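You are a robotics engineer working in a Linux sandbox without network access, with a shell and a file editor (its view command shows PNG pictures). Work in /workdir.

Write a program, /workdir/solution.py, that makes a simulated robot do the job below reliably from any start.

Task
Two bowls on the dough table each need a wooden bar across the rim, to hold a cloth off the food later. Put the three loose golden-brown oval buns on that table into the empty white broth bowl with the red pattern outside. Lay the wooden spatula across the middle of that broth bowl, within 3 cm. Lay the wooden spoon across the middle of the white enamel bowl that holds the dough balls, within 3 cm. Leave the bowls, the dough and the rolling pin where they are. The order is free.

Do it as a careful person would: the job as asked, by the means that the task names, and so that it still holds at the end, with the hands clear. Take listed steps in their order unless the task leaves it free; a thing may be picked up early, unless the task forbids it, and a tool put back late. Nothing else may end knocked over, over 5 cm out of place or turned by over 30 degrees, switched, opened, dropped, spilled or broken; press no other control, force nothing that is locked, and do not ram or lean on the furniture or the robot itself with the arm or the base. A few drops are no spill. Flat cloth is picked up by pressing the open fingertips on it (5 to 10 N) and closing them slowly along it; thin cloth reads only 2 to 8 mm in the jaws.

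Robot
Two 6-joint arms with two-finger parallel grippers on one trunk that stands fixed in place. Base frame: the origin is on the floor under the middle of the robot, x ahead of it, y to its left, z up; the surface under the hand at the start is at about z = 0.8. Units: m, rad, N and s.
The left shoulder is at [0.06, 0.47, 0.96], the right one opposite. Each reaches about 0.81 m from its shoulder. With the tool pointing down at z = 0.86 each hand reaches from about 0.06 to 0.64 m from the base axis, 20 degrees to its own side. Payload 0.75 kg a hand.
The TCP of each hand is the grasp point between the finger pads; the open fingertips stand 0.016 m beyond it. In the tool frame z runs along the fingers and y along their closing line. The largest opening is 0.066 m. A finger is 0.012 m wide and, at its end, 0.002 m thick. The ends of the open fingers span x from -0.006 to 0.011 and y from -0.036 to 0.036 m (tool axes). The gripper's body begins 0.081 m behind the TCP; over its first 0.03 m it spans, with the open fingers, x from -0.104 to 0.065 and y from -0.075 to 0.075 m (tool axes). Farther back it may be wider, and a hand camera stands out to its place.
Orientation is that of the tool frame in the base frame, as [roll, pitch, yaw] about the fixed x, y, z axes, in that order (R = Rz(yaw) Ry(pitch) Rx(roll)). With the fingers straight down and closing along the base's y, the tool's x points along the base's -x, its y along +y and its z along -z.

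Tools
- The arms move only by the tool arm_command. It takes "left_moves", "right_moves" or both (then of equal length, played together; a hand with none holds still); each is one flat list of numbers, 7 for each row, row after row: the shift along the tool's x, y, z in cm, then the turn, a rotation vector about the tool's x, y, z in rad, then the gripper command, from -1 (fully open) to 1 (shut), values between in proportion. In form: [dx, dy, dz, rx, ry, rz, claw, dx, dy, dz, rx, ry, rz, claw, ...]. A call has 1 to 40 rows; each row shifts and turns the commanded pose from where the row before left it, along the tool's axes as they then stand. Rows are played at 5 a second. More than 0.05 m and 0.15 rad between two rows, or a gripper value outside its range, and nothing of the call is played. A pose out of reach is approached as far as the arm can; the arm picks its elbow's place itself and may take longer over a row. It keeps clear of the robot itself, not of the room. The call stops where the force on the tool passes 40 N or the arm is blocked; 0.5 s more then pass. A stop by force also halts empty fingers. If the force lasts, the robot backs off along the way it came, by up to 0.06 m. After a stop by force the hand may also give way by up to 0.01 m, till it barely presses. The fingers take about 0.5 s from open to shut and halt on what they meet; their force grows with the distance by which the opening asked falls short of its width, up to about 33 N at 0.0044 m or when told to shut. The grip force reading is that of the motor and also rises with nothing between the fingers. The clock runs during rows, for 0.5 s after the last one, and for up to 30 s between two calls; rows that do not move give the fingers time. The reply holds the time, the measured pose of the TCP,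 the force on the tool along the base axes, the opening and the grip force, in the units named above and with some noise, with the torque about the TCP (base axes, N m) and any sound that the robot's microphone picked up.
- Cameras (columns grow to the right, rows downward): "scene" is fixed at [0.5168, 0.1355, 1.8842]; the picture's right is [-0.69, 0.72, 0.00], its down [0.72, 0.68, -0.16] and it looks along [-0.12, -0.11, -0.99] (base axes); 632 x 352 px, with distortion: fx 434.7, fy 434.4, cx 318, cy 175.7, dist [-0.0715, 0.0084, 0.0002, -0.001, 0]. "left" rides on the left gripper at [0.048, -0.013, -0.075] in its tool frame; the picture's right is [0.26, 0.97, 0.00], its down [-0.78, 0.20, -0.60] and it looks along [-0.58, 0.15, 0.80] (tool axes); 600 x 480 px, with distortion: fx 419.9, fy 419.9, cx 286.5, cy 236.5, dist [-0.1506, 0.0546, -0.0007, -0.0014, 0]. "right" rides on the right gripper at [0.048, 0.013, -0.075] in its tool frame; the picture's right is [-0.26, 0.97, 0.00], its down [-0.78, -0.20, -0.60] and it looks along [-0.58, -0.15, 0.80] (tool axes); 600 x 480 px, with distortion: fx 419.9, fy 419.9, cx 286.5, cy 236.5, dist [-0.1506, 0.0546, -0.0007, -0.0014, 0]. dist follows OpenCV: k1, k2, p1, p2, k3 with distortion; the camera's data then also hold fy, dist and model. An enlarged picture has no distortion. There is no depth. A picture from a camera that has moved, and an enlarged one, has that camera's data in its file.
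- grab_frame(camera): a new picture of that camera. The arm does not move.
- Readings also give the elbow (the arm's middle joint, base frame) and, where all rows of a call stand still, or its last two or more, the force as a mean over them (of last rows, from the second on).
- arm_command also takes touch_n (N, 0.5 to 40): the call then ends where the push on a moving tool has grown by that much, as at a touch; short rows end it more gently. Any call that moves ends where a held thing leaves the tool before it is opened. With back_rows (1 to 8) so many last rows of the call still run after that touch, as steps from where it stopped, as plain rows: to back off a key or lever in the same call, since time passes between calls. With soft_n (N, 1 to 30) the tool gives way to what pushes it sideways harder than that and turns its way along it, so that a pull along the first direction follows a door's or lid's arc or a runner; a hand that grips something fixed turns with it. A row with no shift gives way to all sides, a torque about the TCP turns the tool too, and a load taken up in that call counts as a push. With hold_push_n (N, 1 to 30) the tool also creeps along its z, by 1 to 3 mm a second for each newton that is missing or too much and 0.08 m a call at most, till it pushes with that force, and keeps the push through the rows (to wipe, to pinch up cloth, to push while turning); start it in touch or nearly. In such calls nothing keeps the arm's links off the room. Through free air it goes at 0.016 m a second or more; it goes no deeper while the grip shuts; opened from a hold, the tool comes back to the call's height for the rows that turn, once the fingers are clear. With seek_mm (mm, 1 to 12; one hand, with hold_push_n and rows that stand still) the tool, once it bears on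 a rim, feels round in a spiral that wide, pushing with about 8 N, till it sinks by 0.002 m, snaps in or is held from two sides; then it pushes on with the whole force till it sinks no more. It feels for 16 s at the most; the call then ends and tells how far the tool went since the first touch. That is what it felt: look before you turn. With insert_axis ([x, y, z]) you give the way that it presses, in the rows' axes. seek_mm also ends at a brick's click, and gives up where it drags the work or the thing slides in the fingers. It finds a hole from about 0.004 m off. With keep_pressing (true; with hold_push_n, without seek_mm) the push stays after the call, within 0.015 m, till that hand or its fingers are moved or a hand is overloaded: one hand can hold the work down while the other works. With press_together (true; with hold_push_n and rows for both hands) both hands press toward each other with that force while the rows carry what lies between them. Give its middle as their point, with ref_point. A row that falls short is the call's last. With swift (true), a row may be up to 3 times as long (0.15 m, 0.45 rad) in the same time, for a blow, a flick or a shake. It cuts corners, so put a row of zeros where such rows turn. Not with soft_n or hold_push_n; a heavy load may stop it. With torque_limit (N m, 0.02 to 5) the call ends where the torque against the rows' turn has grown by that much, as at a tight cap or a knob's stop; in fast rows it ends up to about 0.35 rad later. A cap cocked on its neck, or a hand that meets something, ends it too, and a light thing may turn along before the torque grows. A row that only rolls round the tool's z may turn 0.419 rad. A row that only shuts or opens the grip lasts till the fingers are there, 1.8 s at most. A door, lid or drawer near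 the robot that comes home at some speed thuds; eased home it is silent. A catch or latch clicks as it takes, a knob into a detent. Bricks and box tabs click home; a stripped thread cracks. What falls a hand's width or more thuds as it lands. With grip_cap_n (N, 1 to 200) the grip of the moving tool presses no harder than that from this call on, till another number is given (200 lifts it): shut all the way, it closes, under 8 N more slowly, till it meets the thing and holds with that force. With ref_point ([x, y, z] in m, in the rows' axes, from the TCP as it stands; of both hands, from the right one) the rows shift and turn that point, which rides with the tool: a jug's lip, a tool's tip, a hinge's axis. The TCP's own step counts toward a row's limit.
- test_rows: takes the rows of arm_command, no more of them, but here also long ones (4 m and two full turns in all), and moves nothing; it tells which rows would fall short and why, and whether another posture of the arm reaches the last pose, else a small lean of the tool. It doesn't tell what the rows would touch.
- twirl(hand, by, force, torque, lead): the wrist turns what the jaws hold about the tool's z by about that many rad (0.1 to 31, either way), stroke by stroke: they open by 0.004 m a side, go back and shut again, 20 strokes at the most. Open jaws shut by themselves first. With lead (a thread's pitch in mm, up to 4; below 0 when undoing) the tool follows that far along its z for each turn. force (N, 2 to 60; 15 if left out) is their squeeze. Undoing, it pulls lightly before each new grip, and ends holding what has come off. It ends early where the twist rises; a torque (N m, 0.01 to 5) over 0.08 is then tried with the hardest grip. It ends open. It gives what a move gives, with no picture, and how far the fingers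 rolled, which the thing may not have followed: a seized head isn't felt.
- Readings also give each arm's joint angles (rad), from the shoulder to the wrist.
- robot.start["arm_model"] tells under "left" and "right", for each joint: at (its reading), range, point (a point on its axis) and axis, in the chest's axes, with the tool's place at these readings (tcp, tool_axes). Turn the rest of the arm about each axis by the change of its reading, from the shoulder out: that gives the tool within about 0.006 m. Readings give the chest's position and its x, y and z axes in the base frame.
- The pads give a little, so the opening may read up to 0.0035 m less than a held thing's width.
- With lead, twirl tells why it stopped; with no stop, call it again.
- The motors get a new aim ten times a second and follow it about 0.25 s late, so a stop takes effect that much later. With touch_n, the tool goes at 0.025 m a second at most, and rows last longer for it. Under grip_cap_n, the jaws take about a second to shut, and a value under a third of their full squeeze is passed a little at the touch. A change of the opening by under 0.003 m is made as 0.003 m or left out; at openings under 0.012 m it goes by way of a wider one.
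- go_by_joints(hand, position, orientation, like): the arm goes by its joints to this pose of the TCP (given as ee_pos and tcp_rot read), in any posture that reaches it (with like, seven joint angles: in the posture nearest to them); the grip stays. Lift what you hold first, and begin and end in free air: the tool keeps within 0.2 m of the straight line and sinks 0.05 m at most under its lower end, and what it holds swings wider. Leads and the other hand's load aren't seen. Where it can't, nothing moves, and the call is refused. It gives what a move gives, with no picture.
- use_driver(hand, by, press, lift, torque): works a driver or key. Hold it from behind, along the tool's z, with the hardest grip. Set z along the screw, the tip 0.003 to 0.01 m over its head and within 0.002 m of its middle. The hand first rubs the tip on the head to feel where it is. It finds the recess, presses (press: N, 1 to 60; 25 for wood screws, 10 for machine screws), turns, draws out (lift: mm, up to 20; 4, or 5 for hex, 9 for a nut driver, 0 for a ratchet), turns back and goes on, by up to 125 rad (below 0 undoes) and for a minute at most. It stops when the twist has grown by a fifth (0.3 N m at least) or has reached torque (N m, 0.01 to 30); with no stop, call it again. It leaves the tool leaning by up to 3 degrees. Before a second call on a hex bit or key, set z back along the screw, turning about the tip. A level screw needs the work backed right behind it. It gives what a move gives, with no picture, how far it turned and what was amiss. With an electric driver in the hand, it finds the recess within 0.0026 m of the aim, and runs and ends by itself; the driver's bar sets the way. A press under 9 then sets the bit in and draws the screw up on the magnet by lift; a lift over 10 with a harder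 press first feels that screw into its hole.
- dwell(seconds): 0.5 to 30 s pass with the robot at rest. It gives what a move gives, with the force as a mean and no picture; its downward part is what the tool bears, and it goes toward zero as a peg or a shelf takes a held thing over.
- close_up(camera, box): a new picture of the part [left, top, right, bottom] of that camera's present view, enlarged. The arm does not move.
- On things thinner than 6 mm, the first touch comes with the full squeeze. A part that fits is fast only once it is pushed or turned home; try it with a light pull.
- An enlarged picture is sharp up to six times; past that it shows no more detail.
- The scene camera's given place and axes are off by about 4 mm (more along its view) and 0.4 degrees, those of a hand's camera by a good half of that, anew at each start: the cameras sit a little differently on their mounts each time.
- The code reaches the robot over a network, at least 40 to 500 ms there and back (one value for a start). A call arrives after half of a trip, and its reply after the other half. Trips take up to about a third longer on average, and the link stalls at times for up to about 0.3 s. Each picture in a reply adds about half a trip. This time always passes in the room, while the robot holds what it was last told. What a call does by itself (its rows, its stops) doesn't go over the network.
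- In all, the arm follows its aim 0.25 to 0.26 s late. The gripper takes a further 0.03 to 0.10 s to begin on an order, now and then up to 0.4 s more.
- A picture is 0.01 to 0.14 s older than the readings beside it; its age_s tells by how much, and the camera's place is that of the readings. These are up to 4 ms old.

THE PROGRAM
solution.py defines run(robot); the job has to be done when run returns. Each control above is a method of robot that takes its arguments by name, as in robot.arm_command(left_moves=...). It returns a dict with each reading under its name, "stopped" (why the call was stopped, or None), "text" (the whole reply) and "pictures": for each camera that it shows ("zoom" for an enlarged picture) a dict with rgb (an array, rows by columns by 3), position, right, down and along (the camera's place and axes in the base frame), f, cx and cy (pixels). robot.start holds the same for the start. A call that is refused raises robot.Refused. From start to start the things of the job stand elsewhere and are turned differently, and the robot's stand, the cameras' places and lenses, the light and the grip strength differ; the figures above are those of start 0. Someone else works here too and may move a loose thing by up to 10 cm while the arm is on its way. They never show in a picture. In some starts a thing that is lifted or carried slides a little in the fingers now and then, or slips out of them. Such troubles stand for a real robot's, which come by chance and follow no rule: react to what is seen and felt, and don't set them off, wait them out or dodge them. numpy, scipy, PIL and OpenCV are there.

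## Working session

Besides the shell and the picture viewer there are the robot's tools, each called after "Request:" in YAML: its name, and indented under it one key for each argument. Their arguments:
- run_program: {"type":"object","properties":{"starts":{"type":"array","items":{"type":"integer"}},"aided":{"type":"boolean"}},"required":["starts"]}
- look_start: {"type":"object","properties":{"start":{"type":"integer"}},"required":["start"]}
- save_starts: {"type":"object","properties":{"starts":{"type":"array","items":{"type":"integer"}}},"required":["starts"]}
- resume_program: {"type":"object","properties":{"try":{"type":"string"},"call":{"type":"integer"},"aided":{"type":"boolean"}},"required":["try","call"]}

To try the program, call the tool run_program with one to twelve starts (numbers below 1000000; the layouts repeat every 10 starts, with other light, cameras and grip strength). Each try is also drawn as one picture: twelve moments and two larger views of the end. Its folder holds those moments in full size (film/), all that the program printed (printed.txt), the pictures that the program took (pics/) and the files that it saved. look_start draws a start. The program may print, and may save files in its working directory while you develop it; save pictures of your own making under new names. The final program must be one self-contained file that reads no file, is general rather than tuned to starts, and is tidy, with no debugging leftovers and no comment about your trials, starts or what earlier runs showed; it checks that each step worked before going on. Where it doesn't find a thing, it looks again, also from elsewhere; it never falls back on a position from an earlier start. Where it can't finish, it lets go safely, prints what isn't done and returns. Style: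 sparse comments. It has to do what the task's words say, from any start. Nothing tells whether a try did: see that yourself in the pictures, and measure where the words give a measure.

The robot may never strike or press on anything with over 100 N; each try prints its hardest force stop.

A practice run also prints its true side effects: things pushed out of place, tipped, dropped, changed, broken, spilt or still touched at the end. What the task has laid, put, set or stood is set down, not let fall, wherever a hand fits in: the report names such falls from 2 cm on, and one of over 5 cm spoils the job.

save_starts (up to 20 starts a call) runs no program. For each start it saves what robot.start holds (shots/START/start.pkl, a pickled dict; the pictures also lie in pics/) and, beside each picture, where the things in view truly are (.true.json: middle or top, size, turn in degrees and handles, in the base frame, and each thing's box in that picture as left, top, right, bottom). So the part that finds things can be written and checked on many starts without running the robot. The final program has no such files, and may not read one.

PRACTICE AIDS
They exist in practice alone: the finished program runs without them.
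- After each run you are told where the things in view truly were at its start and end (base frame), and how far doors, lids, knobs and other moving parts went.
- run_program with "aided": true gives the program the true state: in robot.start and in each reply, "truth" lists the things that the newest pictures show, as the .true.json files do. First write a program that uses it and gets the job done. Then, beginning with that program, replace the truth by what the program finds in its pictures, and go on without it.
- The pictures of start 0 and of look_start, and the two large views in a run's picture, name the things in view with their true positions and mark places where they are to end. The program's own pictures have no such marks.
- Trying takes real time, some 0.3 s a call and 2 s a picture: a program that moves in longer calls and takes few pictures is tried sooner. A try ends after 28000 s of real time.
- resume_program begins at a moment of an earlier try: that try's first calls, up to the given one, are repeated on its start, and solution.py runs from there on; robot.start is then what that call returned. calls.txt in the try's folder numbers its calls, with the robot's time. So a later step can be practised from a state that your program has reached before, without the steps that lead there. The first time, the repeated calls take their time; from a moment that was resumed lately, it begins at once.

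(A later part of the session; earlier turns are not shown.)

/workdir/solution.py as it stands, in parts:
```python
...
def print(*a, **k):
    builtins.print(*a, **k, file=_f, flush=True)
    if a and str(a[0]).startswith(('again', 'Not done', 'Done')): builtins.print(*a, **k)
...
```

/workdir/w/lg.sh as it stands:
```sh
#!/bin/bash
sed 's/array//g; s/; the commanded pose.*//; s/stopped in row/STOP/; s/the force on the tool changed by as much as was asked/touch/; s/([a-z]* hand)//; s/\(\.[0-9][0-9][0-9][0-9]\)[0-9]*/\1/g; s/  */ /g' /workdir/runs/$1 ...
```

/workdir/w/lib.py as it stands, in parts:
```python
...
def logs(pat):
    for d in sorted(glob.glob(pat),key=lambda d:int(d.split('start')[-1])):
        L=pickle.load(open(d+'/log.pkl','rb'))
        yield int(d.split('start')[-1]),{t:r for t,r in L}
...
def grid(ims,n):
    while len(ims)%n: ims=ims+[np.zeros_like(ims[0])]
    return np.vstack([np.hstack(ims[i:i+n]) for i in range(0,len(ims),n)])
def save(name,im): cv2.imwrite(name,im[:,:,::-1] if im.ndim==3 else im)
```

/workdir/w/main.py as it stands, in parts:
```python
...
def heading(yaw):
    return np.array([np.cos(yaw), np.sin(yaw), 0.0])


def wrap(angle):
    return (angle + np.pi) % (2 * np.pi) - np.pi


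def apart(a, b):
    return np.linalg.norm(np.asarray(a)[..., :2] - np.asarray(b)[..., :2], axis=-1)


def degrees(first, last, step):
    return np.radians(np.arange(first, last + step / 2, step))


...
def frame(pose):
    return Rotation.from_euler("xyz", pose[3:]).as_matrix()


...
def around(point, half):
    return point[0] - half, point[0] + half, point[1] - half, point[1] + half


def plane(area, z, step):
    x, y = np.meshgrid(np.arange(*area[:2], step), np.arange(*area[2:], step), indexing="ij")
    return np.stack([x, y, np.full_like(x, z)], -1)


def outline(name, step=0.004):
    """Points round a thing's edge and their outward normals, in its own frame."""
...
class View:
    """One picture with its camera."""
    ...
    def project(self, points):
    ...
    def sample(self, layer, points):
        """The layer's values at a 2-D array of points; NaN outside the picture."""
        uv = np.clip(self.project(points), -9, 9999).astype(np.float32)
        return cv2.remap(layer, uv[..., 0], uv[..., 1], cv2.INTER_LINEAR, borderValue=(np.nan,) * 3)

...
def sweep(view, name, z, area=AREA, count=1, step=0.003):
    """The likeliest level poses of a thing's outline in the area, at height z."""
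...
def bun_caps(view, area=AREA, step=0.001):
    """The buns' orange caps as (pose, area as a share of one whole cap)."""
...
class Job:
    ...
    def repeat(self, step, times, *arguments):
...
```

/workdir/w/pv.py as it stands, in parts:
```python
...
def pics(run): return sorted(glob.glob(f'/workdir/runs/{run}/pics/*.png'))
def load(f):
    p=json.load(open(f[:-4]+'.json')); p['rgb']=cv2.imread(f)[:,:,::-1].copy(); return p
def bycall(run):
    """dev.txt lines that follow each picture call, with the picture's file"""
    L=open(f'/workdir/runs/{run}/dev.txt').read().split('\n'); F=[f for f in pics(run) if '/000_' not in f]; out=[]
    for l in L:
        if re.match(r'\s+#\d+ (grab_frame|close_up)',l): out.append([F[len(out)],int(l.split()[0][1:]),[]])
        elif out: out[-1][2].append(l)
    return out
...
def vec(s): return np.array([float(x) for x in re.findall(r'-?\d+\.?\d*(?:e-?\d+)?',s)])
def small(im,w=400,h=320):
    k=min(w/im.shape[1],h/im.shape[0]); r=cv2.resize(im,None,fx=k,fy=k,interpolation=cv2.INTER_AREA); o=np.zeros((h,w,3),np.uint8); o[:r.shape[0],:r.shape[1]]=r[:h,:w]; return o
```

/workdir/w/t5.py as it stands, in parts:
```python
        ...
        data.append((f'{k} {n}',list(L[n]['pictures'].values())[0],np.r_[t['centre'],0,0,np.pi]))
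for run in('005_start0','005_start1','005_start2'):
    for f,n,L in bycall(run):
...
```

Request:
run_program:
  starts: [1,2,9]
  aided: true

```text
start 1: the program ran to its end; ended at 272 s after 231 calls; force stops 0; side effects: none; picture: runs/007_start1/film.png
truly, at the start (base frame, m): baursak middle [0.349, 0.148, 0.814], turned 155.0 degrees; broth bowl middle [0.519, 0.222, 0.836], turned 170.0 degrees; baursak middle [0.422, -0.046, 0.814], turned -31.0 degrees; baursak middle [0.381, 0.065, 0.814], turned -121.0 degrees; wooden spoon middle [0.442, -0.259, 0.808], turned -180.0 degrees; enamel bowl middle [0.58, -0.06, 0.835], turned 90.0 degrees; wooden spatula middle [0.438, 0.415, 0.806], turned -180.0 degrees; chilled dough ball middle [0.537, -0.085, 0.821], turned 90.0 degrees; chilled dough ball middle [0.58, -0.025, 0.82], turned 90.0 degrees; rolling pin middle [0.675, 0.24, 0.824], turned -90.0 degrees; chilled dough ball middle [0.623, -0.085, 0.822], turned 90.0 degrees
truly, at the end (base frame, m): baursak middle [0.54, 0.214, 0.823], turned -145.0 degrees; broth bowl middle [0.519, 0.222, 0.836], turned 170.0 degrees; baursak middle [0.502, 0.2, 0.828], turned 72.0 degrees; baursak middle [0.505, 0.237, 0.825], turned -29.0 degrees; wooden spoon middle [0.442, -0.259, 0.808], turned -180.0 degrees; enamel bowl middle [0.58, -0.06, 0.835], turned 90.0 degrees; wooden spatula middle [0.526, 0.215, 0.877], turned -179.0 degrees
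truly, parts that move: rusk mill crank turns from 0 (shut) to 360 (open) degrees: 0 at the start, 0 to 0 on the way, 0 at the end
again: the bun has been moved
again: the bun has been moved
again: the spatula is not in sight
again: the spatula is not in sight
again: the spatula is not in sight
again: the spatula is not in sight
again: the spatula is not in sight
again: the handle is not where it was
again: the handle is not where it was
again: the handle is not where it was
again: the handle is not where it was
again: the handle is not where it was
again: the handle is not where it was
Not done: spatula, spoon

start 2: the program ran to its end; ended at 254 s after 185 calls; force stops 0; side effects: none; picture: runs/007_start2/film.png
truly, at the start (base frame, m): baursak middle [0.335, 0.154, 0.814], turned 95.0 degrees; broth bowl middle [0.493, 0.142, 0.836], turned 179.0 degrees; baursak middle [0.312, -0.144, 0.814], turned 69.0 degrees; baursak middle [0.338, 0.057, 0.814], turned 4.0 degrees; wooden spoon middle [0.45, -0.353, 0.808], turned 180.0 degrees; enamel bowl middle [0.53, -0.06, 0.835], turned 90.0 degrees; wooden spatula middle [0.422, 0.313, 0.806], turned -180.0 degrees; chilled dough ball middle [0.487, -0.085, 0.821], turned 90.0 degrees; chilled dough ball middle [0.53, -0.025, 0.82], turned 90.0 degrees; chilled dough ball middle [0.573, -0.085, 0.822], turned 90.0 degrees; lump of dough middle [0.646, -0.243, 0.821]
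truly, at the end (base frame, m): baursak middle [0.503, 0.138, 0.822], turned 105.0 degrees; broth bowl middle [0.487, 0.148, 0.836], turned -178.0 degrees; baursak middle [0.474, 0.121, 0.832], turned 120.0 degrees; baursak middle [0.466, 0.161, 0.825], turned -40.0 degrees; wooden spoon middle [0.537, -0.049, 0.878], turned -170.0 degrees; enamel bowl middle [0.53, -0.06, 0.835], turned 90.0 degrees; wooden spatula middle [0.495, 0.147, 0.877], turned 179.0 degrees
truly, parts that move: wafer iron switch turns from -12 (shut) to 12 (open) degrees: -12 at the start, -12 to -12 on the way, -12 at the end; dough roller crank turns from 0 (shut) to 360 (open) degrees: -0 at the start, -0 to -0 on the way, -0 at the end
again: it slipped out of the fingers
Done.

start 9: the program ran to its end; ended at 207 s after 182 calls; force stops 0; side effects: none; picture: runs/007_start9/film.png
truly, at the start (base frame, m): baursak middle [0.411, 0.176, 0.814], turned 42.0 degrees; broth bowl middle [0.55, 0.16, 0.836], turned 90.0 degrees; baursak middle [0.416, -0.1, 0.814], turned -54.0 degrees; baursak middle [0.403, 0.086, 0.814], turned 151.0 degrees; wooden spoon middle [0.475, -0.229, 0.808], turned 180.0 degrees; enamel bowl middle [0.58, -0.06, 0.835], turned 90.0 degrees; wooden spatula middle [0.46, 0.407, 0.806], turned -180.0 degrees; chilled dough ball middle [0.537, -0.085, 0.821], turned 90.0 degrees; chilled dough ball middle [0.58, -0.025, 0.82], turned 90.0 degrees; chilled dough ball middle [0.623, -0.085, 0.822], turned 90.0 degrees
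truly, at the end (base frame, m): baursak middle [0.568, 0.152, 0.823], turned 5.0 degrees; broth bowl middle [0.55, 0.163, 0.836], turned 93.0 degrees; baursak middle [0.558, 0.186, 0.828], turned -10.0 degrees; baursak middle [0.527, 0.166, 0.824], turned 128.0 degrees; wooden spoon middle [0.579, -0.056, 0.878], turned -158.0 degrees; enamel bowl middle [0.58, -0.06, 0.835], turned 90.0 degrees; wooden spatula middle [0.559, 0.167, 0.877], turned -177.0 degrees
truly, parts that move: rusk mill crank turns from 0 (shut) to 360 (open) degrees: 0 at the start, 0 to 0 on the way, 0 at the end; wafer iron switch turns from -12 (shut) to 12 (open) degrees: -12 at the start, -12 to -12 on the way, -12 at the end; dough roller crank turns from 0 (shut) to 360 (open) degrees: -0 at the start, -0 to -0 on the way, -0 at the end
Done.
```

```bash
cd /workdir/w; ./lg.sh 007_start1 190 | grep -v "^ #\|^bowl [be]" | grep -v "dough" | head -90 | sed 's/TRUTH/T/; s/baursak/bun/; s/\[0\.[0-9]*, 0\.[0-9]*\]$//'
```

```text
 T bun [0.349, 0.148, 0.814] 155.0 tilt 0 
 T broth bowl [0.519, 0.222, 0.836] 170.0 tilt 0 
 T bun [0.422, -0.046, 0.814] -31.0 tilt 0 
 T bun [0.381, 0.065, 0.814] -121.0 tilt 0 
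 T wooden spoon [0.442, -0.259, 0.808] -180.0 tilt 0 
 T enamel bowl [0.58, -0.06, 0.835] 90.0 tilt 0 
 T wooden spatula [0.438, 0.415, 0.806] -180.0 tilt 0 
buns [0.3399 0.1465 1.7168] [0.3734 0.0645 1.1466] [ 0.4181 -0.0504 2.42 ]
filling 0.0
bun plan [0.3409 0.1482 0.818 0. 0. 1.6056] left (-2.6027, 0.018) [-82.5 0. ]
sight bun [0.3474 0.1476 0.8136] 0.9958 148.3290 guess [0.3409 0.1482 0.8145] offset [0. 0. 0.]
sight bun [0.3482 0.1489 0.8121] 0.9682 148.2701 guess [0.3474 0.1476 0.8145] offset [0. 0. 0.]
serve plan [ 0.008 -0.004 -0.04 ] [0. 0.] cover 0.0
 T bun [0.536, 0.215, 0.904] -150.0 tilt 2 
bowl check [0.5193 0.2183 0.873 ] 0.4646 old [0.5177 0.2183 0.873 ] 0.4646
lowered False [ 0.0009 -0.0002 0.0018]
 T bun [0.533, 0.215, 0.833] -147.0 tilt 2 
 T bun [0.533, 0.215, 0.822] -147.0 tilt 0 
buns [0.3727 0.0653 1.106 ] [ 0.4181 -0.0503 2.4129]
filling 1.1919
bun plan [0.3752 0.0636 0.818 0. 0. 1.1597] left (-2.5417, 0.018) [-112.5 0. ]
sight bun [0.3713 0.0653 0.8143] 1.0033 56.4528 guess [0.3752 0.0636 0.8145] offset [0.0073 0.0007 0. ]
sight bun [0.3721 0.0665 0.8125] 0.9752 57.2278 guess [0.3713 0.0653 0.8145] offset [0.0073 0.0007 0. ]
serve plan [-0.02 0.012 -0.028] [0. 0.] cover 1.1919
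 T bun [0.502, 0.233, 0.904] -41.0 tilt 1 
bowl check [0.5183 0.2183 0.873 ] 0.4738 old [0.5177 0.2183 0.873 ] 0.4738
lowered False [-0.0012 -0.0007 0.0024]
 T bun [0.5, 0.232, 0.847] -41.0 tilt 1 
 T bun [0.537, 0.212, 0.822] -146.0 tilt 1 
 T bun [0.503, 0.236, 0.826] -35.0 tilt 13 
buns [ 0.4181 -0.0504 2.3976]
filling 2.2806
bun plan [ 0.4189 -0.0492 0.818 0. 0. 2.5168] left (-1.7797, 0.018) [-37.5 25. ]
sight bun [ 0.4271 -0.0562 0.7863] 0.6686 91.1390 guess [ 0.4189 -0.0492 0.8145] offset [0.0058 0.0022 0. ]
sight bun [ 0.4157 -0.0474 0.8116] 0.946 145.1987 guess [ 0.4271 -0.0562 0.8145] offset [0.0058 0.0022 0. ]
again: the bun has been moved
buns [ 0.4181 -0.0502 2.4157]
filling 2.2806
bun plan [ 0.4188 -0.0492 0.818 0. 0. 2.5133] left (-1.7799, 0.018) [-37.5 25. ]
sight bun [ 0.427 -0.0562 0.7857] 0.6644 97.5771 guess [ 0.4188 -0.0492 0.8145] offset [0.0058 0.0022 0. ]
sight bun [ 0.4155 -0.047 0.8125] 0.9649 146.2527 guess [ 0.427 -0.0562 0.8145] offset [0.0058 0.0022 0. ]
again: the bun has been moved
buns [ 0.4181 -0.0504 2.4005]
filling 2.2919
bun plan [ 0.4188 -0.0492 0.818 0. 0. 2.5204] left (-1.7795, 0.018) [-37.5 25. ]
sight bun [ 0.4194 -0.0503 0.8033] 0.8487 147.8373 guess [ 0.4188 -0.0492 0.8145] offset [0.0058 0.0022 0. ]
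sight bun [ 0.4178 -0.0487 0.8072] 0.8557 137.6670 guess [ 0.4194 -0.0503 0.8145] offset [0.0058 0.0022 0. ]
serve plan [-0.016 -0.02 -0.0239] [75. 0.] cover 2.2919
 T bun [0.503, 0.195, 0.908] 60.0 tilt 24 
bowl check [0.5173 0.2173 0.873 ] 0.3929 old [0.5177 0.2183 0.873 ] 0.3929
lowered False [ 0.0024 -0.0006 0.002 ]
 T bun [0.505, 0.194, 0.851] 59.0 tilt 24 
 T bun [0.54, 0.214, 0.823] -145.0 tilt 5 
 T bun [0.502, 0.2, 0.828] 72.0 tilt 52 
 T bun [0.505, 0.237, 0.825] -29.0 tilt 8 
buns
filling 3.1667
buns
find spatula [0.4353 0.4087 0.806 3.1349] 0.7772 {'spatula': (([0.436 , 0.4117, 3.1438]), 0.97), 'spoon': (([0.423 , 0.4151, 3.126 ]), 0.83)}
bar plan [0. 0.]
sight handle [0.408 0.4096 0.806 3.1216] 0.7967 guess [0.408 0.4116 0.806 ] offset [0.0054 0.0023 0. ]
sight handle [0.408 0.4126 0.806 3.0638] 0.8289 guess [0.408 0.4096 0.806 ] offset [0.0054 0.0023 0. ]
lowered True [ 0.0008 -0.002 -0.0005]
 T wooden spatula [0.433, 0.414, 0.924] -180.0 tilt 7 
 T wooden spatula [0.526, 0.214, 0.904] -179.0 tilt 8 
bowl check [0.5177 0.219 0.873 ] 0.4456 old [0.5177 0.2183 0.873 ] 0.4456
lowered True [-0.0004 -0.0008 -0.0028]
 T wooden spatula [0.526, 0.215, 0.877] -179.0 tilt 8 
buns
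find spatula [ 0.443 -0.2597 0.806 3.1549] 0.6299 {'spatula': (([ 0.454 , -0.2625, 3.1438]), 0.82), 'spoon': (([ 0.4384, -0.2648, 3.1483]), 0.98)}
find spatula [0.6585 0.2613 0.806 1.5922] 0.5771 {'spatula': (([0.6515, 0.2737, 1.5478]), 0.6), 'spoon': (([0.6496, 0.2721, 1.5922]), 0.65)}
find spatula [0.4743 0.461 0.806 3.1416] 0.5030 {'spatula': (([0.4717, 0.4617, 3.1416]), 0.56), 'spoon': (([0.472 , 0.4607, 3.1594]), 0.54)}
find spatula [0.4836 0.1903 0.879 3.3472] 0.4880 {'spatula': (([0.4878, 0.1941, 3.3672]), 0.47), 'spoon': (([0.4828, 0.1881, 3.4006]), 0.46)}
find spatula [ 0.5246 -0.0453 0.876 0.1642] 0.2768 {'spatula': (([ 0.5296, -0.0387, 0.1842]), 0.32), 'spoon': (([ 0.5331, -0.0376, 0.1087]), 0.35)}
again: the spatula is not in sight
buns
find spatula [ 0.4453 -0.2677 0.806 3.1549] 0.6544 {'spatula': (([ 0.4536, -0.2619, 3.1327]), 0.83), 'spoon': (([ 0.4386, -0.2648, 3.1483]), 0.98)}
find spatula [0.6588 0.2614 0.806 1.5944] 0.5800 {'spatula': (([0.6515, 0.2736, 1.5478]), 0.61), 'spoon': (([0.6498, 0.2717, 1.5944]), 0.65)}
find spatula [0.473 0.4607 0.806 3.1438] 0.4970 {'spatula': (([0.4713, 0.4617, 3.1416]), 0.57), 'spoon': (([0.4707, 0.4611, 3.1571]), 0.53)}
find spatula [0.4836 0.1903 0.879 3.345 ] 0.4888 {'spatula': (([0.4842, 0.192 , 3.3472]), 0.5), 'spoon': (([0.4825, 0.1905, 3.385 ]), 0.46)}
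find spatula [ 0.5128 -0.0475 0.876 0.1509] 0.2323 {'spatula': (([ 0.5179, -0.0396, 0.1776]), 0.32), 'spoon': (([ 0.5274, -0.0375, 0.162 ]), 0.33)}
again: the spatula is not in sight
buns
find spatula [ 0.443 -0.2597 0.806 3.1549] 0.6311 {'spatula': (([ 0.451 , -0.2619, 3.1305]), 0.82), 'spoon': (([ 0.4384, -0.2648, 3.1483]), 0.98)}
find spatula [0.6591 0.2614 0.806 1.5944] 0.5796 {'spatula': (([0.655 , 0.263 , 1.5522]), 0.62), 'spoon': (([0.6495, 0.2721, 1.5967]), 0.65)}
find spatula [0.4743 0.461 0.806 3.1416] 0.5072 {'spatula': (([0.4727, 0.4617, 3.1416]), 0.56), 'spoon': (([0.4727, 0.4607, 3.1638]), 0.54)}
find spatula [0.4837 0.1899 0.879 3.3517] 0.4888 {'spatula': (([0.4844, 0.1928, 3.3783]), 0.52), 'spoon': (([0.4852, 0.1944, 3.2939]), 0.5)}
find spatula [ 0.5164 -0.0422 0.876 0.1753] 0.2316 {'spatula': (([ 0.5194, -0.0403, 0.182 ]), 0.32), 'spoon': (([ 0.5286, -0.0424, 0.1865]), 0.32)}
again: the spatula is not in sight
buns
```

```bash
cd /workdir/w; ./lg.sh 007_start1 190 | grep "sight handle" | tail -4; cat > t3.py <<'E'
from pv import *
ims=[]
B=bycall('007_start1')
k=0
for f,n,L in B:
    t=' '.join(L)
    if 'bun plan' in t and k==0: ims.append(small(load(f)['rgb'],400,320)); k=1
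    if 'sight bun [ 0.4271' in t or 'sight bun [ 0.4157' in t: ims.append(small(load(f)['rgb'],400,320))
S=[(f,L) for f,n,L in B if 'sight handle' in ' '.join(L)]
for f,L in S[1:4]:
    p=load(f); x=vec([l for l in L if 'sight handle' in l][0]); v=M.View(p,x[-3:]); im=p['rgb'].copy()
    P,_=M.outline('handle'); pose=np.r_[x[:3],0,0,x[3]]
    for u in v.project(P@M.frame(pose).T+pose[:3]): cv2.circle(im,tuple(int(a) for a in u),2,(0,0,255),-1)
    ims.append(small(im,400,320))
save('a.png',grid(ims,3))
E
python3 t3.py
```

```text
sight handle [ 0.4105 -0.3078 0.806 3.166 ] 0.6385 guess [ 0.4103 -0.2651 0.806 ] offset [0.0054 0.0023 0. ]
sight handle [ 0.4106 -0.3081 0.806 3.1683] 0.6329 guess [ 0.4103 -0.2651 0.806 ] offset [0.0054 0.0023 0. ]
sight handle [ 0.4106 -0.3081 0.806 3.1727] 0.6338 guess [ 0.4103 -0.2651 0.806 ] offset [0.0054 0.0023 0. ]
sight handle [ 0.4108 -0.3071 0.806 3.1949] 0.6418 guess [ 0.4105 -0.2651 0.806 ] offset [0.0054 0.0023 0. ]
```

View /workdir/w/a.png

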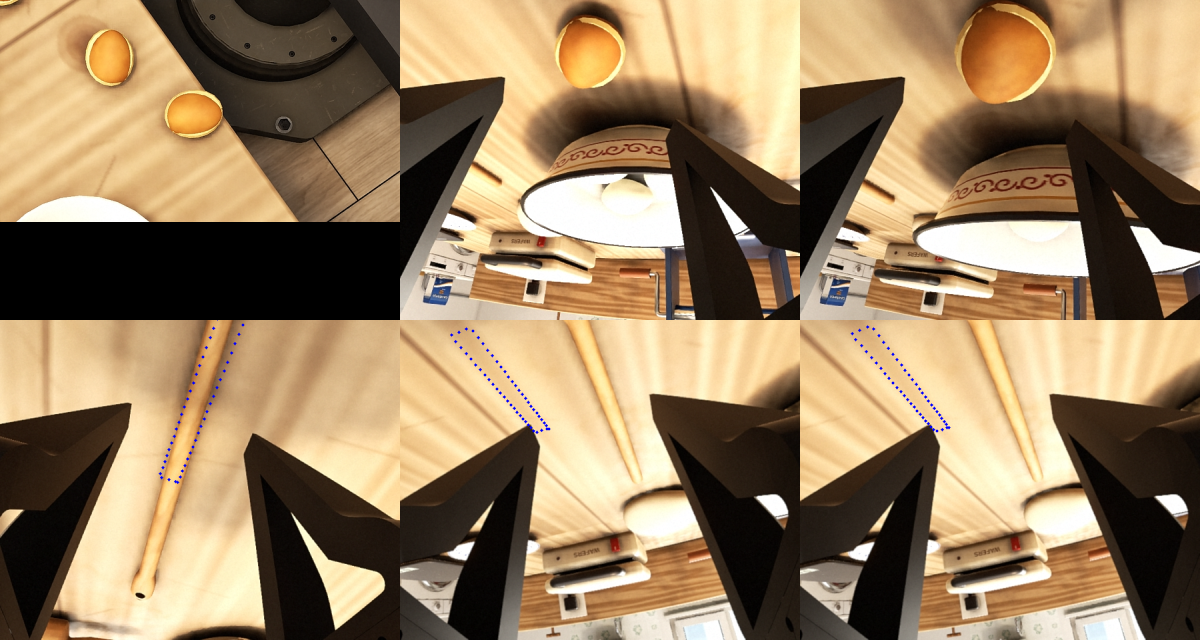

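```bash
cd /workdir/w; cat > ds.py <<'E'
from pv import *
from lib import logs
import pickle
def truth_before(run):
    """for each picture: file, lines, dict of the newest truths (list per name)"""
    out=[]
    for f,n,L in bycall(run): out.append((f,n,L))
    return out
def bunset(runs):
    D=[]
    for run in runs:
        for f,n,L in bycall(run):
            for l in L:
                if l.startswith('sight bun'):
                    x=vec(l); off=x[8:11] if len(x)>8 else np.zeros(3)
                    D.append((run+f'#{n}',f,x[5:8]+off))
    return D
def handleset(runs):
    D=[]
    for run in runs:
        for f,n,L in bycall(run):
            for l in L:
                if l.startswith('sight handle'):
                    x=vec(l.split('guess')[1]); off=x[3:6] if len(x)>3 else np.zeros(3)
                    D.append((run+f'#{n}',f,x[:3]+off))
    return D
E
cat > t3.py <<'E'
from ds import *
runs=['005_start0','005_start2','007_start1','007_start2','007_start9']
D=bunset(runs); print(len(D))
g=lambda a,lo,hi: np.repeat(np.clip(np.nan_to_num((a-lo)/(hi-lo))*255,0,255).astype(np.uint8)[...,None],3,2)
cols=[]
for tag,f,guess in D[::5][:12]+[d for d in D if d[0].startswith('007_start1')][4:5]:
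    v=M.View(load(f)); G=M.plane(M.around(guess,0.046),0.818,0.001)[:92,:92]
    rgb=v.sample(v.rgb,G); r,gg,b=rgb.transpose(2,0,1)
    o=v.sample(v.orange,G)
    cols.append(np.vstack([np.nan_to_num(rgb).astype(np.uint8),g(o,0.3,2.0),g(r-b,50,200),g(np.log((gg+15)/(b+15)),0.1,1.1),g(o+gg/200,1.0,2.7)]))
save('a.png',np.hstack(cols))
E
python3 t3.py
```

```text
44
```

View /workdir/w/a.png

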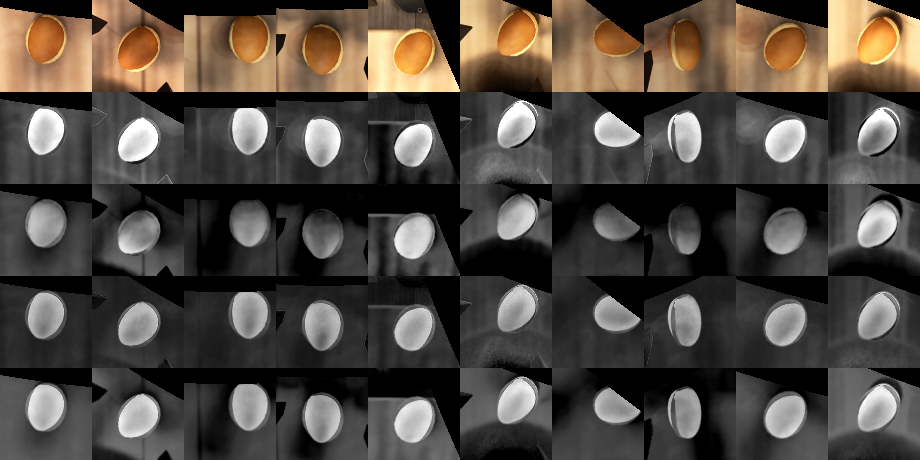

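```bash
cd /workdir/w; cat > t8.py <<'E'
from ds import *
import pickle
def stats(v,k,centres,area):
    idx=v.orange+v.rgb[...,1]*k
    wood=idx[(v.wood>35)&(v.orange<1.1)]; level=np.median(wood)
    G=M.plane(area,0.818,0.001); F=np.nan_to_num(v.sample(idx,G))-level
    d=np.min([M.apart(G,c) for c in centres],0)
    op=cv2.morphologyEx(F.astype(np.float32),cv2.MORPH_OPEN,cv2.getStructuringElement(cv2.MORPH_ELLIPSE,(15,15)))
    return level,min(np.percentile(F[M.apart(G,c)<0.014],5) for c in centres),min(np.percentile(F[M.apart(G,c)<0.014],70) for c in centres),op[d>0.035].max(),G[(op==op[d>0.035].max())&(d>0.035)][0][:2]
for k in (0,1/300,1/200):
    R=[]
    for s in range(20):
        st=pickle.load(open(f'../shots/{s}/start.pkl','rb')); v=M.View(st['pictures']['scene'])
        C=[c[0][:3] for c in M.bun_caps(v) if c[1]>0.7]
        if C: R.append((s,*stats(v,k,C,M.AREA)))
    A=np.array([r[1:5] for r in R])
    print('scene k',round(k,4),'level',A[:,0].min(),A[:,0].max(),'cap5%',np.sort(A[:,1])[:4],'cap70',np.sort(A[:,2])[:3],'other',[(r[0],round(float(r[4]),2),np.round(r[5],2).tolist()) for r in sorted(R,key=lambda r:-r[4])[:4]])
    R=[]
    for tag,f,g in bunset(['005_start0','005_start1','005_start2','007_start1','007_start2','007_start9']):
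        v=M.View(load(f)); C=[c[0][:3] for c in M.bun_caps(v,M.around(g,0.15)) if c[1]>0.4]
        c=[min(C,key=lambda c:M.apart(c,g))]
        a=stats(v,k,c,M.around(g,0.08)); b=stats(v,k,C,M.around(g,0.08))
        R.append((tag,a[0],a[1],a[2],b[3]))
    A=np.array([r[1:5] for r in R])
    print('hand level',A[:,0].min(),A[:,0].max(),'cap5%',np.sort(A[:,1])[:8],'cap70',np.sort(A[:,2])[:3],'other',np.sort(A[:,3])[::-1][:6])
E
python3 t8.py | sed 's/\(\.[0-9][0-9]\)[0-9]*/\1/g; s/  */ /g'
```

```text
scene k 0 level 0.46 0.72 cap5% [0.56 0.56 0.57 0.58 ] cap70 [0.81 0.82 0.83] other [(7, 1.2, [0.27, -0.66]), (8, 1.07, [0.23, -0.58]), (18, 0.99, [0.26, -0.55]), (5, 0.83, [0.33, 0.11])]Traceback (most recent call last):
  File "/workdir/w/t8.py", line 22, in <module>
    a=stats(v,k,c,M.around(g,0.08)); b=stats(v,k,C,M.around(g,0.08))
                                       ~~~~~^^^^^^^^^^^^^^^^^^^^^^^^
  File "/workdir/w/t8.py", line 9, in stats
    return level,min(np.percentile(F[M.apart(G,c)<0.014],5) for c in centres),min(np.percentile(F[M.apart(G,c)<0.014],70) for c in centres),op[d>0.035].max(),G[(op==op[d>0.035].max())&(d>0.035)][0][:2]
                 ~~~^^^^^^^^^^^^^^^^^^^^^^^^^^^^^^^^^^^^^^^^^^^^^^^^^^^^^^^^^
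  File "/workdir/w/t8.py", line 9, in <genexpr>
    return level,min(np.percentile(F[M.apart(G,c)<0.014],5) for c in centres),min(np.percentile(F[M.apart(G,c)<0.014],70) for c in centres),op[d>0.035].max(),G[(op==op[d>0.035].max())&(d>0.035)][0][:2]
                     ~~~~~~~~~~~~~^^^^^^^^^^^^^^^^^^^^^^^^^
    return _quantile_unchecked(
        a, q, axis, out, overwrite_input, method, keepdims, weights)
    return _ureduce(a,
                    func=_quantile_ureduce_func,
    ...<5 lines>...
                    overwrite_input=overwrite_input,
                    method=method)
    r = func(a, **kwargs)
    result = _quantile(arr,
                       quantiles=q,
    ...<2 lines>...
                       out=out,
                       weights=wgt)
    slices_having_nans = np.isnan(arr[-1, ...])
                                  ~~~^^^^^^^^^
IndexError: index -1 is out of bounds for axis 0 with size 0
```

```bash
cd /workdir/w; sed -i 's/C=\[c\[0\]\[:3\] for c in M.bun_caps(v,M.around(g,0.15)) if c\[1\]>0.4\]/C=[c[0][:3] for c in M.bun_caps(v,M.around(g,0.08)) if c[1]>0.2]/; s/if c\[1\]>0.7\]/if c[1]>0.2 and c[0][0]>0.29]/; s/,M.AREA)))/,(0.29,0.8,-0.66,0.66))))/' t8.py; python3 t8.py 2>&1 | tail -8 | sed 's/\(\.[0-9][0-9]\)[0-9]*/\1/g; s/  */ /g' | cut -c1-330
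```

```text
scene k 0 level 0.46 0.72 cap5% [0.36 0.45 0.48 0.49 ] cap70 [0.78 0.81 0.83] other [(6, 0.61, [0.31, 0.15]), (1, 0.57, [0.62, -0.46]), (11, 0.56, [0.62, -0.45]), (4, 0.56, [0.6, 0.18])]
hand level 0.51 0.78 cap5% [0.38 0.41 0.51 0.51 0.52 0.54 0.57 0.58] cap70 [0.99 1.00 1.01] other [0.77 0.49 0.45 0.41 0.41 0.39]
scene k 0.00 level 1.06 1.29 cap5% [0.13 0.29 0.35 0.48] cap70 [0.62 0.72 0.73] other [(6, 0.63, [0.32, 0.15]), (14, 0.38, [0.48, -0.41]), (10, 0.35, [0.58, -0.46]), (16, 0.35, [0.66, 0.62])]
hand level 1.09 1.33 cap5% [0.32 0.42 0.52 0.52 0.55 0.56 0.57 0.57 ] cap70 [0.73 0.75 0.79] other [0.56 0.43 0.40 0.32 0.26 0.25 ]
scene k 0.00 level 1.37 1.63 cap5% [-0.00 0.14 0.30 0.35 ] cap70 [0.40 0.68 0.68] other [(6, 0.61, [0.32, 0.15]), (14, 0.45, [0.48, -0.4]), (16, 0.34, [0.32, -0.32]), (17, 0.33, [0.35, -0.22])]
hand level 1.28 1.64 cap5% [0.24 0.37 0.44 0.47 0.49 0.50 0.51 0.51] cap70 [0.62 0.62 0.67] other [0.49 0.43 0.41 0.30 0.18 0.18]
```

```bash
cd /workdir/w; ./lg.sh 007_start2 170 | grep -v "^bowl [be]" | sed 's/TRUTH/T/; s/baursak/bun/; s/\[0\.[0-9]*, 0\.[0-9]*\]$//' > /tmp/l.txt; n=$(grep -n "again" /tmp/l.txt | head -1 | cut -d: -f1); sed -n "$((n-16)),$((n+58))p" /tmp/l.txt | sed 's/ F \[[^]]*\]//'
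```

```text
 #35 t=45.9 l n=3 d=64 [0.4647 0.1642 0.9734] w 0.0503 0.0 
 #36 t=49.3 l n=13 d=385 [0.1187 0.3192 1.0657] w 0.066 0.1 
 T bun [0.496, 0.137, 0.822] 111.0 tilt 0 
buns [ 0.3137 -0.1582 1.1033] [0.3401 0.0425 2.9999]
filling 1.1299
bun plan [ 0.3366 0.0451 0.818 0. 0. -2.3717] left (-2.4953, 0.018) [-135. 0.]
 #40 t=54.8 l n=18 d=318 [0.3234 0.0687 0.9634] w 0.066 0.0 
 #41 t=56.4 l n=4 d=59 [0.3301 0.0628 0.9086] w 0.066 0.0 
sight bun [0.3469 0.0444 0.8162] 1.0274 179.7345 guess [0.3366 0.0451 0.8145] offset [-0.0083 0.0196 0. ]
 #43 t=58.2 l n=4 d=50 [0.3385 0.062 0.8601] w 0.066 0.0 
sight bun [0.349 0.0443 0.8177] 1.067 179.1233 guess [0.3469 0.0444 0.8145] offset [-0.0083 0.0196 0. ]
 #45 t=60.0 l n=3 d=28 [0.3399 0.0631 0.8315] w 0.066 0.0 
 #46 t=61.2 l n=2 d=6 [0.3403 0.0628 0.8256] w 0.066 0.0 
 #47 t=62.3 l n=2 d=5 [0.3398 0.0637 0.82 ] w 0.066 0.0 
 #49 t=66.0 l n=5 d=0 [0.3407 0.064 0.8193] w 0.0401 5.8 {'grip_cap_n': 4.5} 
 #50 t=68.8 l n=8 d=118 [0.3392 0.0673 0.9114] w 0.0232 0.0 STOP 8 : the held thing left the tool
again: it slipped out of the fingers
 #51 t=70.7 l n=3 d=0 [0.3392 0.0672 0.9105] w 0.0529 0.0 
 #52 t=72.8 l n=7 d=100 [0.341 0.0638 1.0003] w 0.0529 0.1 
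 #53 t=77.2 l n=18 d=310 [0.1274 0.3183 1.0642] w 0.0659 0.0 
 T bun [0.336, 0.077, 0.816] 7.0 tilt 42 
buns [ 0.3137 -0.1582 1.1016] [ 0.3367 0.0664 -2.8465]
filling 1.1293
bun plan [ 0.3377 0.0661 0.818 0. 0. -2.9495] left (-2.5313, 0.018) [7.5 0. ]
 #57 t=81.8 l n=13 d=315 [0.334 0.0904 0.964 ] w 0.0659 0.1 
 #58 t=83.3 l n=4 d=60 [0.3388 0.0846 0.9088] w 0.0659 0.0 
sight bun [0.3362 0.0646 0.7931] 0.787 -173.2436 guess [0.3377 0.0661 0.8145] offset [-0.0022 0.0192 0. ]
 #60 t=85.2 l n=4 d=50 [0.3339 0.0837 0.8602] w 0.0659 0.1 
sight bun [0.3374 0.0632 0.8053] 0.8655 -175.8643 guess [0.3362 0.0646 0.8145] offset [-0.0022 0.0192 0. ]
 #62 t=87.1 l n=4 d=28 [0.335 0.081 0.8319] w 0.0659 0.1 
 #63 t=88.3 l n=2 d=6 [0.3357 0.0808 0.8262] w 0.0659 0.1 
 #64 t=89.5 l n=2 d=6 [0.3355 0.0813 0.8202] w 0.0659 0.1 
 #66 t=94.0 l n=5 d=0 [0.3355 0.082 0.8183] w 0.0319 6.0 {'grip_cap_n': 4.5} 
 #67 t=96.3 l n=8 d=119 [0.3326 0.0854 0.9155] w 0.0319 5.2 
serve plan [-0.024 0.016 -0.0226] [0. 0.] cover 1.1293
 #68 t=99.4 l n=10 d=154 [0.4715 0.1602 0.9369] w 0.031 2.8 
 #69 t=100.7 l n=3 d=32 [0.473 0.1619 0.9086] w 0.031 3.1 
 T bun [0.474, 0.158, 0.907] -39.0 tilt 47 
bowl check [0.4977 0.1287 0.873 ] 0.5360 old [0.497 0.128 0.873] 0.5360
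 #72 t=103.4 l n=6 d=46 [0.4707 0.1627 0.8634] w 0.031 3.5 
 #73 t=104.3 l n=1 d=3 [0.471 0.1619 0.8601] w 0.031 3.6 
 #74 t=105.3 l n=1 d=3 [0.4704 0.1624 0.8576] w 0.031 3.4 
 #75 t=106.3 l n=1 d=3 [0.4707 0.1623 0.8541] w 0.031 2.9 
 #76 t=107.2 l n=1 d=2 [0.4707 0.1621 0.8524] w 0.031 3.2 
lowered False [-0.0001 -0.0001 0.002 ]
 T bun [0.471, 0.158, 0.851] -39.0 tilt 47 
 #78 t=110.0 l n=3 d=0 [0.4705 0.1622 0.852 ] w 0.043 0.1 
 #79 t=112.1 l n=7 d=100 [0.4691 0.163 0.9272] w 0.043 0.0 
 #80 t=113.4 l n=3 d=52 [0.447 0.1793 0.974 ] w 0.043 0.0 
 #81 t=116.6 l n=12 d=358 [0.1254 0.3199 1.0656] w 0.0659 0.1 
 T bun [0.497, 0.136, 0.822] 110.0 tilt 0 
 T bun [0.467, 0.16, 0.837] -37.0 tilt 44 
buns [ 0.3137 -0.1582 1.0967]
filling 1.9648
bun plan [ 0.3142 -0.1569 0.818 0. 0. 1.0814] left (-0.9939, 0.018) [-75. 35.]
 #85 t=121.6 l n=15 d=430 [ 0.2886 -0.0614 0.941 ] w 0.0659 0.1 
 #86 t=123.1 l n=4 d=60 [ 0.301 -0.0888 0.888 ] w 0.0659 0.0 
sight bun [ 0.313 -0.1516 0.8108] 0.9415 70.6125 guess [ 0.3142 -0.1569 0.8145] offset [-0.0022 0.0182 0. ]
 #88 t=124.8 l n=3 d=42 [ 0.3055 -0.11 0.8524] w 0.0659 0.1 
sight bun [ 0.3124 -0.1475 0.8147] 1.0228 78.5664 guess [ 0.313 -0.1516 0.8145] offset [-0.0022 0.0182 0. ]
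 #90 t=126.5 l n=3 d=27 [ 0.3094 -0.1278 0.8327] w 0.0659 0.0 
 #91 t=127.7 l n=2 d=6 [ 0.3095 -0.1279 0.8272] w 0.0659 0.0 
 #92 t=128.9 l n=2 d=6 [ 0.3096 -0.1283 0.821 ] w 0.0659 0.1 
 #94 t=133.2 l n=5 d=0 [ 0.3094 -0.1302 0.8207] w 0.0385 4.5 {'grip_cap_n': 4.5} 
 #95 t=135.8 l n=9 d=134 [ 0.2897 -0.0678 0.916 ] w 0.037 4.3 
serve plan [-0.0205 -0.0038 -0.0207] [15. 5.] cover 1.9648
 #96 t=140.0 l n=16 d=271 [0.4668 0.1495 0.9341] w 0.037 4.3 
 #97 t=141.1 l n=2 d=29 [0.4703 0.1492 0.9063] w 0.037 3.6 
 T bun [0.48, 0.141, 0.897] 129.0 tilt 7 
bowl check [0.499 0.1277 0.873 ] 0.4885 old [0.497 0.128 0.873] 0.4885
 #100 t=143.7 l n=5 d=42 [0.4767 0.1421 0.8683] w 0.037 4.3 
 #101 t=144.6 l n=1 d=6 [0.4746 0.1437 0.8621] w 0.037 3.7 
 #102 t=145.6 l n=1 d=3 [0.4746 0.1438 0.8609] w 0.037 4.1 
 #103 t=146.5 l n=1 d=3 [0.4748 0.1435 0.8594] w 0.037 4.2 
 #104 t=147.5 l n=1 d=2 [0.4748 0.1435 0.8592] w 0.037 4.1 
```

```bash
cd /workdir/w; cat > t9.py <<'E'
from ds import *
import warnings; warnings.simplefilter('ignore')
D=[(t,load(f),g) for t,f,g in handleset(['005_start0','005_start1','005_start2','007_start1','007_start2','007_start9'])]
D=[d for i,d in enumerate(D) if not(d[0].startswith('007_start1') and i%3)]
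for k,L in logs('../runs/004_*'):
    for n in('spoon','spatula'):
        t=[t for t in L[n]['truth'] if t['name']=='wooden '+n]
        if t: D.append((f'{k}{n}',list(L[n]['pictures'].values())[0],np.array(t[0]['centre'])-[0.028,0,0]))
print(len(D))
def scan(v,g,layer,scale,gap):
    s=np.linspace(-0.04,0.04,33)[:,None,None]; T=np.arange(-0.05,0.05,0.0005); t=T[None,:,None]
    n=int(round(gap/0.0005)); out=[]
    for skew in M.degrees(-12,12,1):
        grid=np.r_[g[:2],0.806]+s*M.heading(skew)+t*M.heading(skew+np.pi/2)
        S=v.sample(layer,grid); e=np.tanh((np.roll(S,-n,1)-np.roll(S,n,1))/scale); e=np.nan_to_num(e).mean(0)
        out.append([np.minimum(np.roll(e,w),-np.roll(e,-w)) for w in range(7,16)])
    out=np.array(out); out[...,:20]=out[...,-20:]=-1
    i,w,j=np.unravel_index(out.argmax(),out.shape)
    rest=out[...,np.abs(T-T[j])>0.01].max()
    return T[j],(w+7),out.max(),rest,i-12
V=[M.View(p) for _,p,_ in D]
for nm,f,scale in (('wood',lambda v:v.wood,20),('wood40',lambda v:v.wood,40),('orange',lambda v:v.orange,0.25),('mix',lambda v:v.orange+v.rgb[...,1]/300,0.15),('gb',lambda v:np.log((v.rgb[...,1]+15)/(v.rgb[...,2]+15)),0.12),('gb2',lambda v:np.log((v.rgb[...,1]+15)/(v.rgb[...,2]+15)),0.25)):
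    for gap in(0.001,0.002):
        R=np.array([scan(v,g,f(v),scale,gap) for v,(_,_,g) in zip(V,D)])
        print(nm,gap,'true',np.sort(R[:,2])[:5],'false',np.sort(R[:,3])[::-1][:3],'ratio',np.sort(R[:,2]/R[:,3])[:4],'w',np.percentile(R[:,1],[5,25,50,75,95]),'far',(np.abs(R[:,0])>0.02).sum())
E
python3 t9.py | sed 's/\(\.[0-9][0-9]\)[0-9]*/\1/g; s/  */ /g'
```

```text
49
wood 0.00 true [0.69 0.73 0.74 0.76 0.77] false [0.61 0.51 0.48] ratio [1.33 1.61 1.82 1.83] w [ 9. 10. 10. 10. 11.] far 3
wood 0.00 true [0.72 0.74 0.74 0.75 0.76] false [0.68 0.67 0.64] ratio [1.23 1.29 1.34 1.44 ] w [ 9. 9. 11. 11. 12.6] far 3
wood40 0.00 true [0.50 0.53 0.58 0.58 0.59] false [0.37 0.28 0.26] ratio [1.66 2.37 2.54 2.64] w [ 9.4 10. 10. 10. 11. ] far 3
wood40 0.00 true [0.54 0.55 0.58 0.62 0.62] false [0.50 0.44 0.38] ratio [1.31 1.64 1.85 2.02] w [ 9. 9. 10. 12. 12.6] far 3
orange 0.00 true [0.68 0.69 0.71 0.73 0.74] false [0.57 0.37 0.29] ratio [1.42 2.23 2.58 2.86] w [11. 11. 11. 12. 12.] far 3
orange 0.00 true [0.69 0.73 0.74 0.75 0.76] false [0.84 0.60 0.58] ratio [1.02 1.35 1.46 1.80 ] w [ 9.6 13. 13. 13. 14. ] far 3
mix 0.00 true [0.72 0.75 0.77 0.78 0.79] false [0.57 0.39 0.37] ratio [1.46 2.27 2.51 2.76] w [10. 10. 11. 11. 11.] far 3
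mix 0.00 true [0.72 0.75 0.75 0.78 0.81] false [0.75 0.53 0.46] ratio [1.15 1.71 1.86 1.96] w [10. 11. 11. 12. 13.] far 3
gb 0.00 true [0.66 0.69 0.72 0.72 0.73] false [0.32 0.22 0.20] ratio [2.49 3.57 4.05 4.29] w [10. 11. 11. 11. 11.] far 3
gb 0.00 true [0.68 0.73 0.73 0.74 0.76] false [0.43 0.36 0.30] ratio [1.93 2.30 2.75 3.17] w [11. 12. 12. 13. 13.] far 3
gb2 0.00 true [0.43 0.46 0.50 0.51 0.53] false [0.16 0.11 0.11] ratio [3.52 4.87 4.97 5.16] w [10. 11. 11. 11. 11.] far 3
gb2 0.00 true [0.45 0.54 0.54 0.56 0.56] false [0.24 0.18 0.15] ratio [2.61 3.32 3.80 4.57] w [11.4 12. 12. 13. 13. ] far 3
```

```bash
cd /workdir/w; cat > t10.py <<'E'
from ds import *
import pickle,warnings; warnings.simplefilter('ignore')
yellow=lambda v:np.log((v.rgb[...,1]+15)/(v.rgb[...,2]+15))
g=lambda a,lo,hi: np.repeat(np.clip(np.nan_to_num((a-lo)/(hi-lo))*255,0,255).astype(np.uint8)[...,None],3,2)
ims=[]
for run in('005_start0','007_start1','007_start9'):
    f=[f for f in pics(run) if 'scene' in f][-1]; p=load(f); v=M.View(p)
    G=M.plane((0.25,0.8,-0.45,0.55),0.85,0.0025)
    ims+=[np.nan_to_num(v.sample(v.rgb,G)).astype(np.uint8),g(v.sample(yellow(v),G),0.0,0.9),g(v.sample(v.wood,G),0,170)]
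save('a.png',grid(ims,3))
for s in range(20):
    st=pickle.load(open(f'../shots/{s}/start.pkl','rb')); v=M.View(st['pictures']['scene'])
    T=json.load(open(glob.glob(f'../shots/{s}/pics/*scene.true.json')[0])); T=T if isinstance(T,list) else T.get('things',T); T={t['name']:t for t in T}
    out=[]
    for layer in(v.wood.copy(),yellow(v)*160):
        v.wood=layer
        for n in('spatula','spoon'):
            P=M.sweep(v,n,0.806,count=4)
            r=[i for i,q in enumerate(P) if 'wooden '+n in T and M.apart(q,T['wooden '+n]['centre'])<0.03 and abs(M.wrap(q[5]-np.pi))<0.1]
            out.append(str(r[0]) if r else '-')
    print(''.join(out),end=' ')
E
python3 t10.py
```

```text
0000 0101 0001 0000 010- 2030 -0-0 1010 0102 0001 -110 0100 1010 0001 1000 2010 10-0 0000 0001 0101 
```

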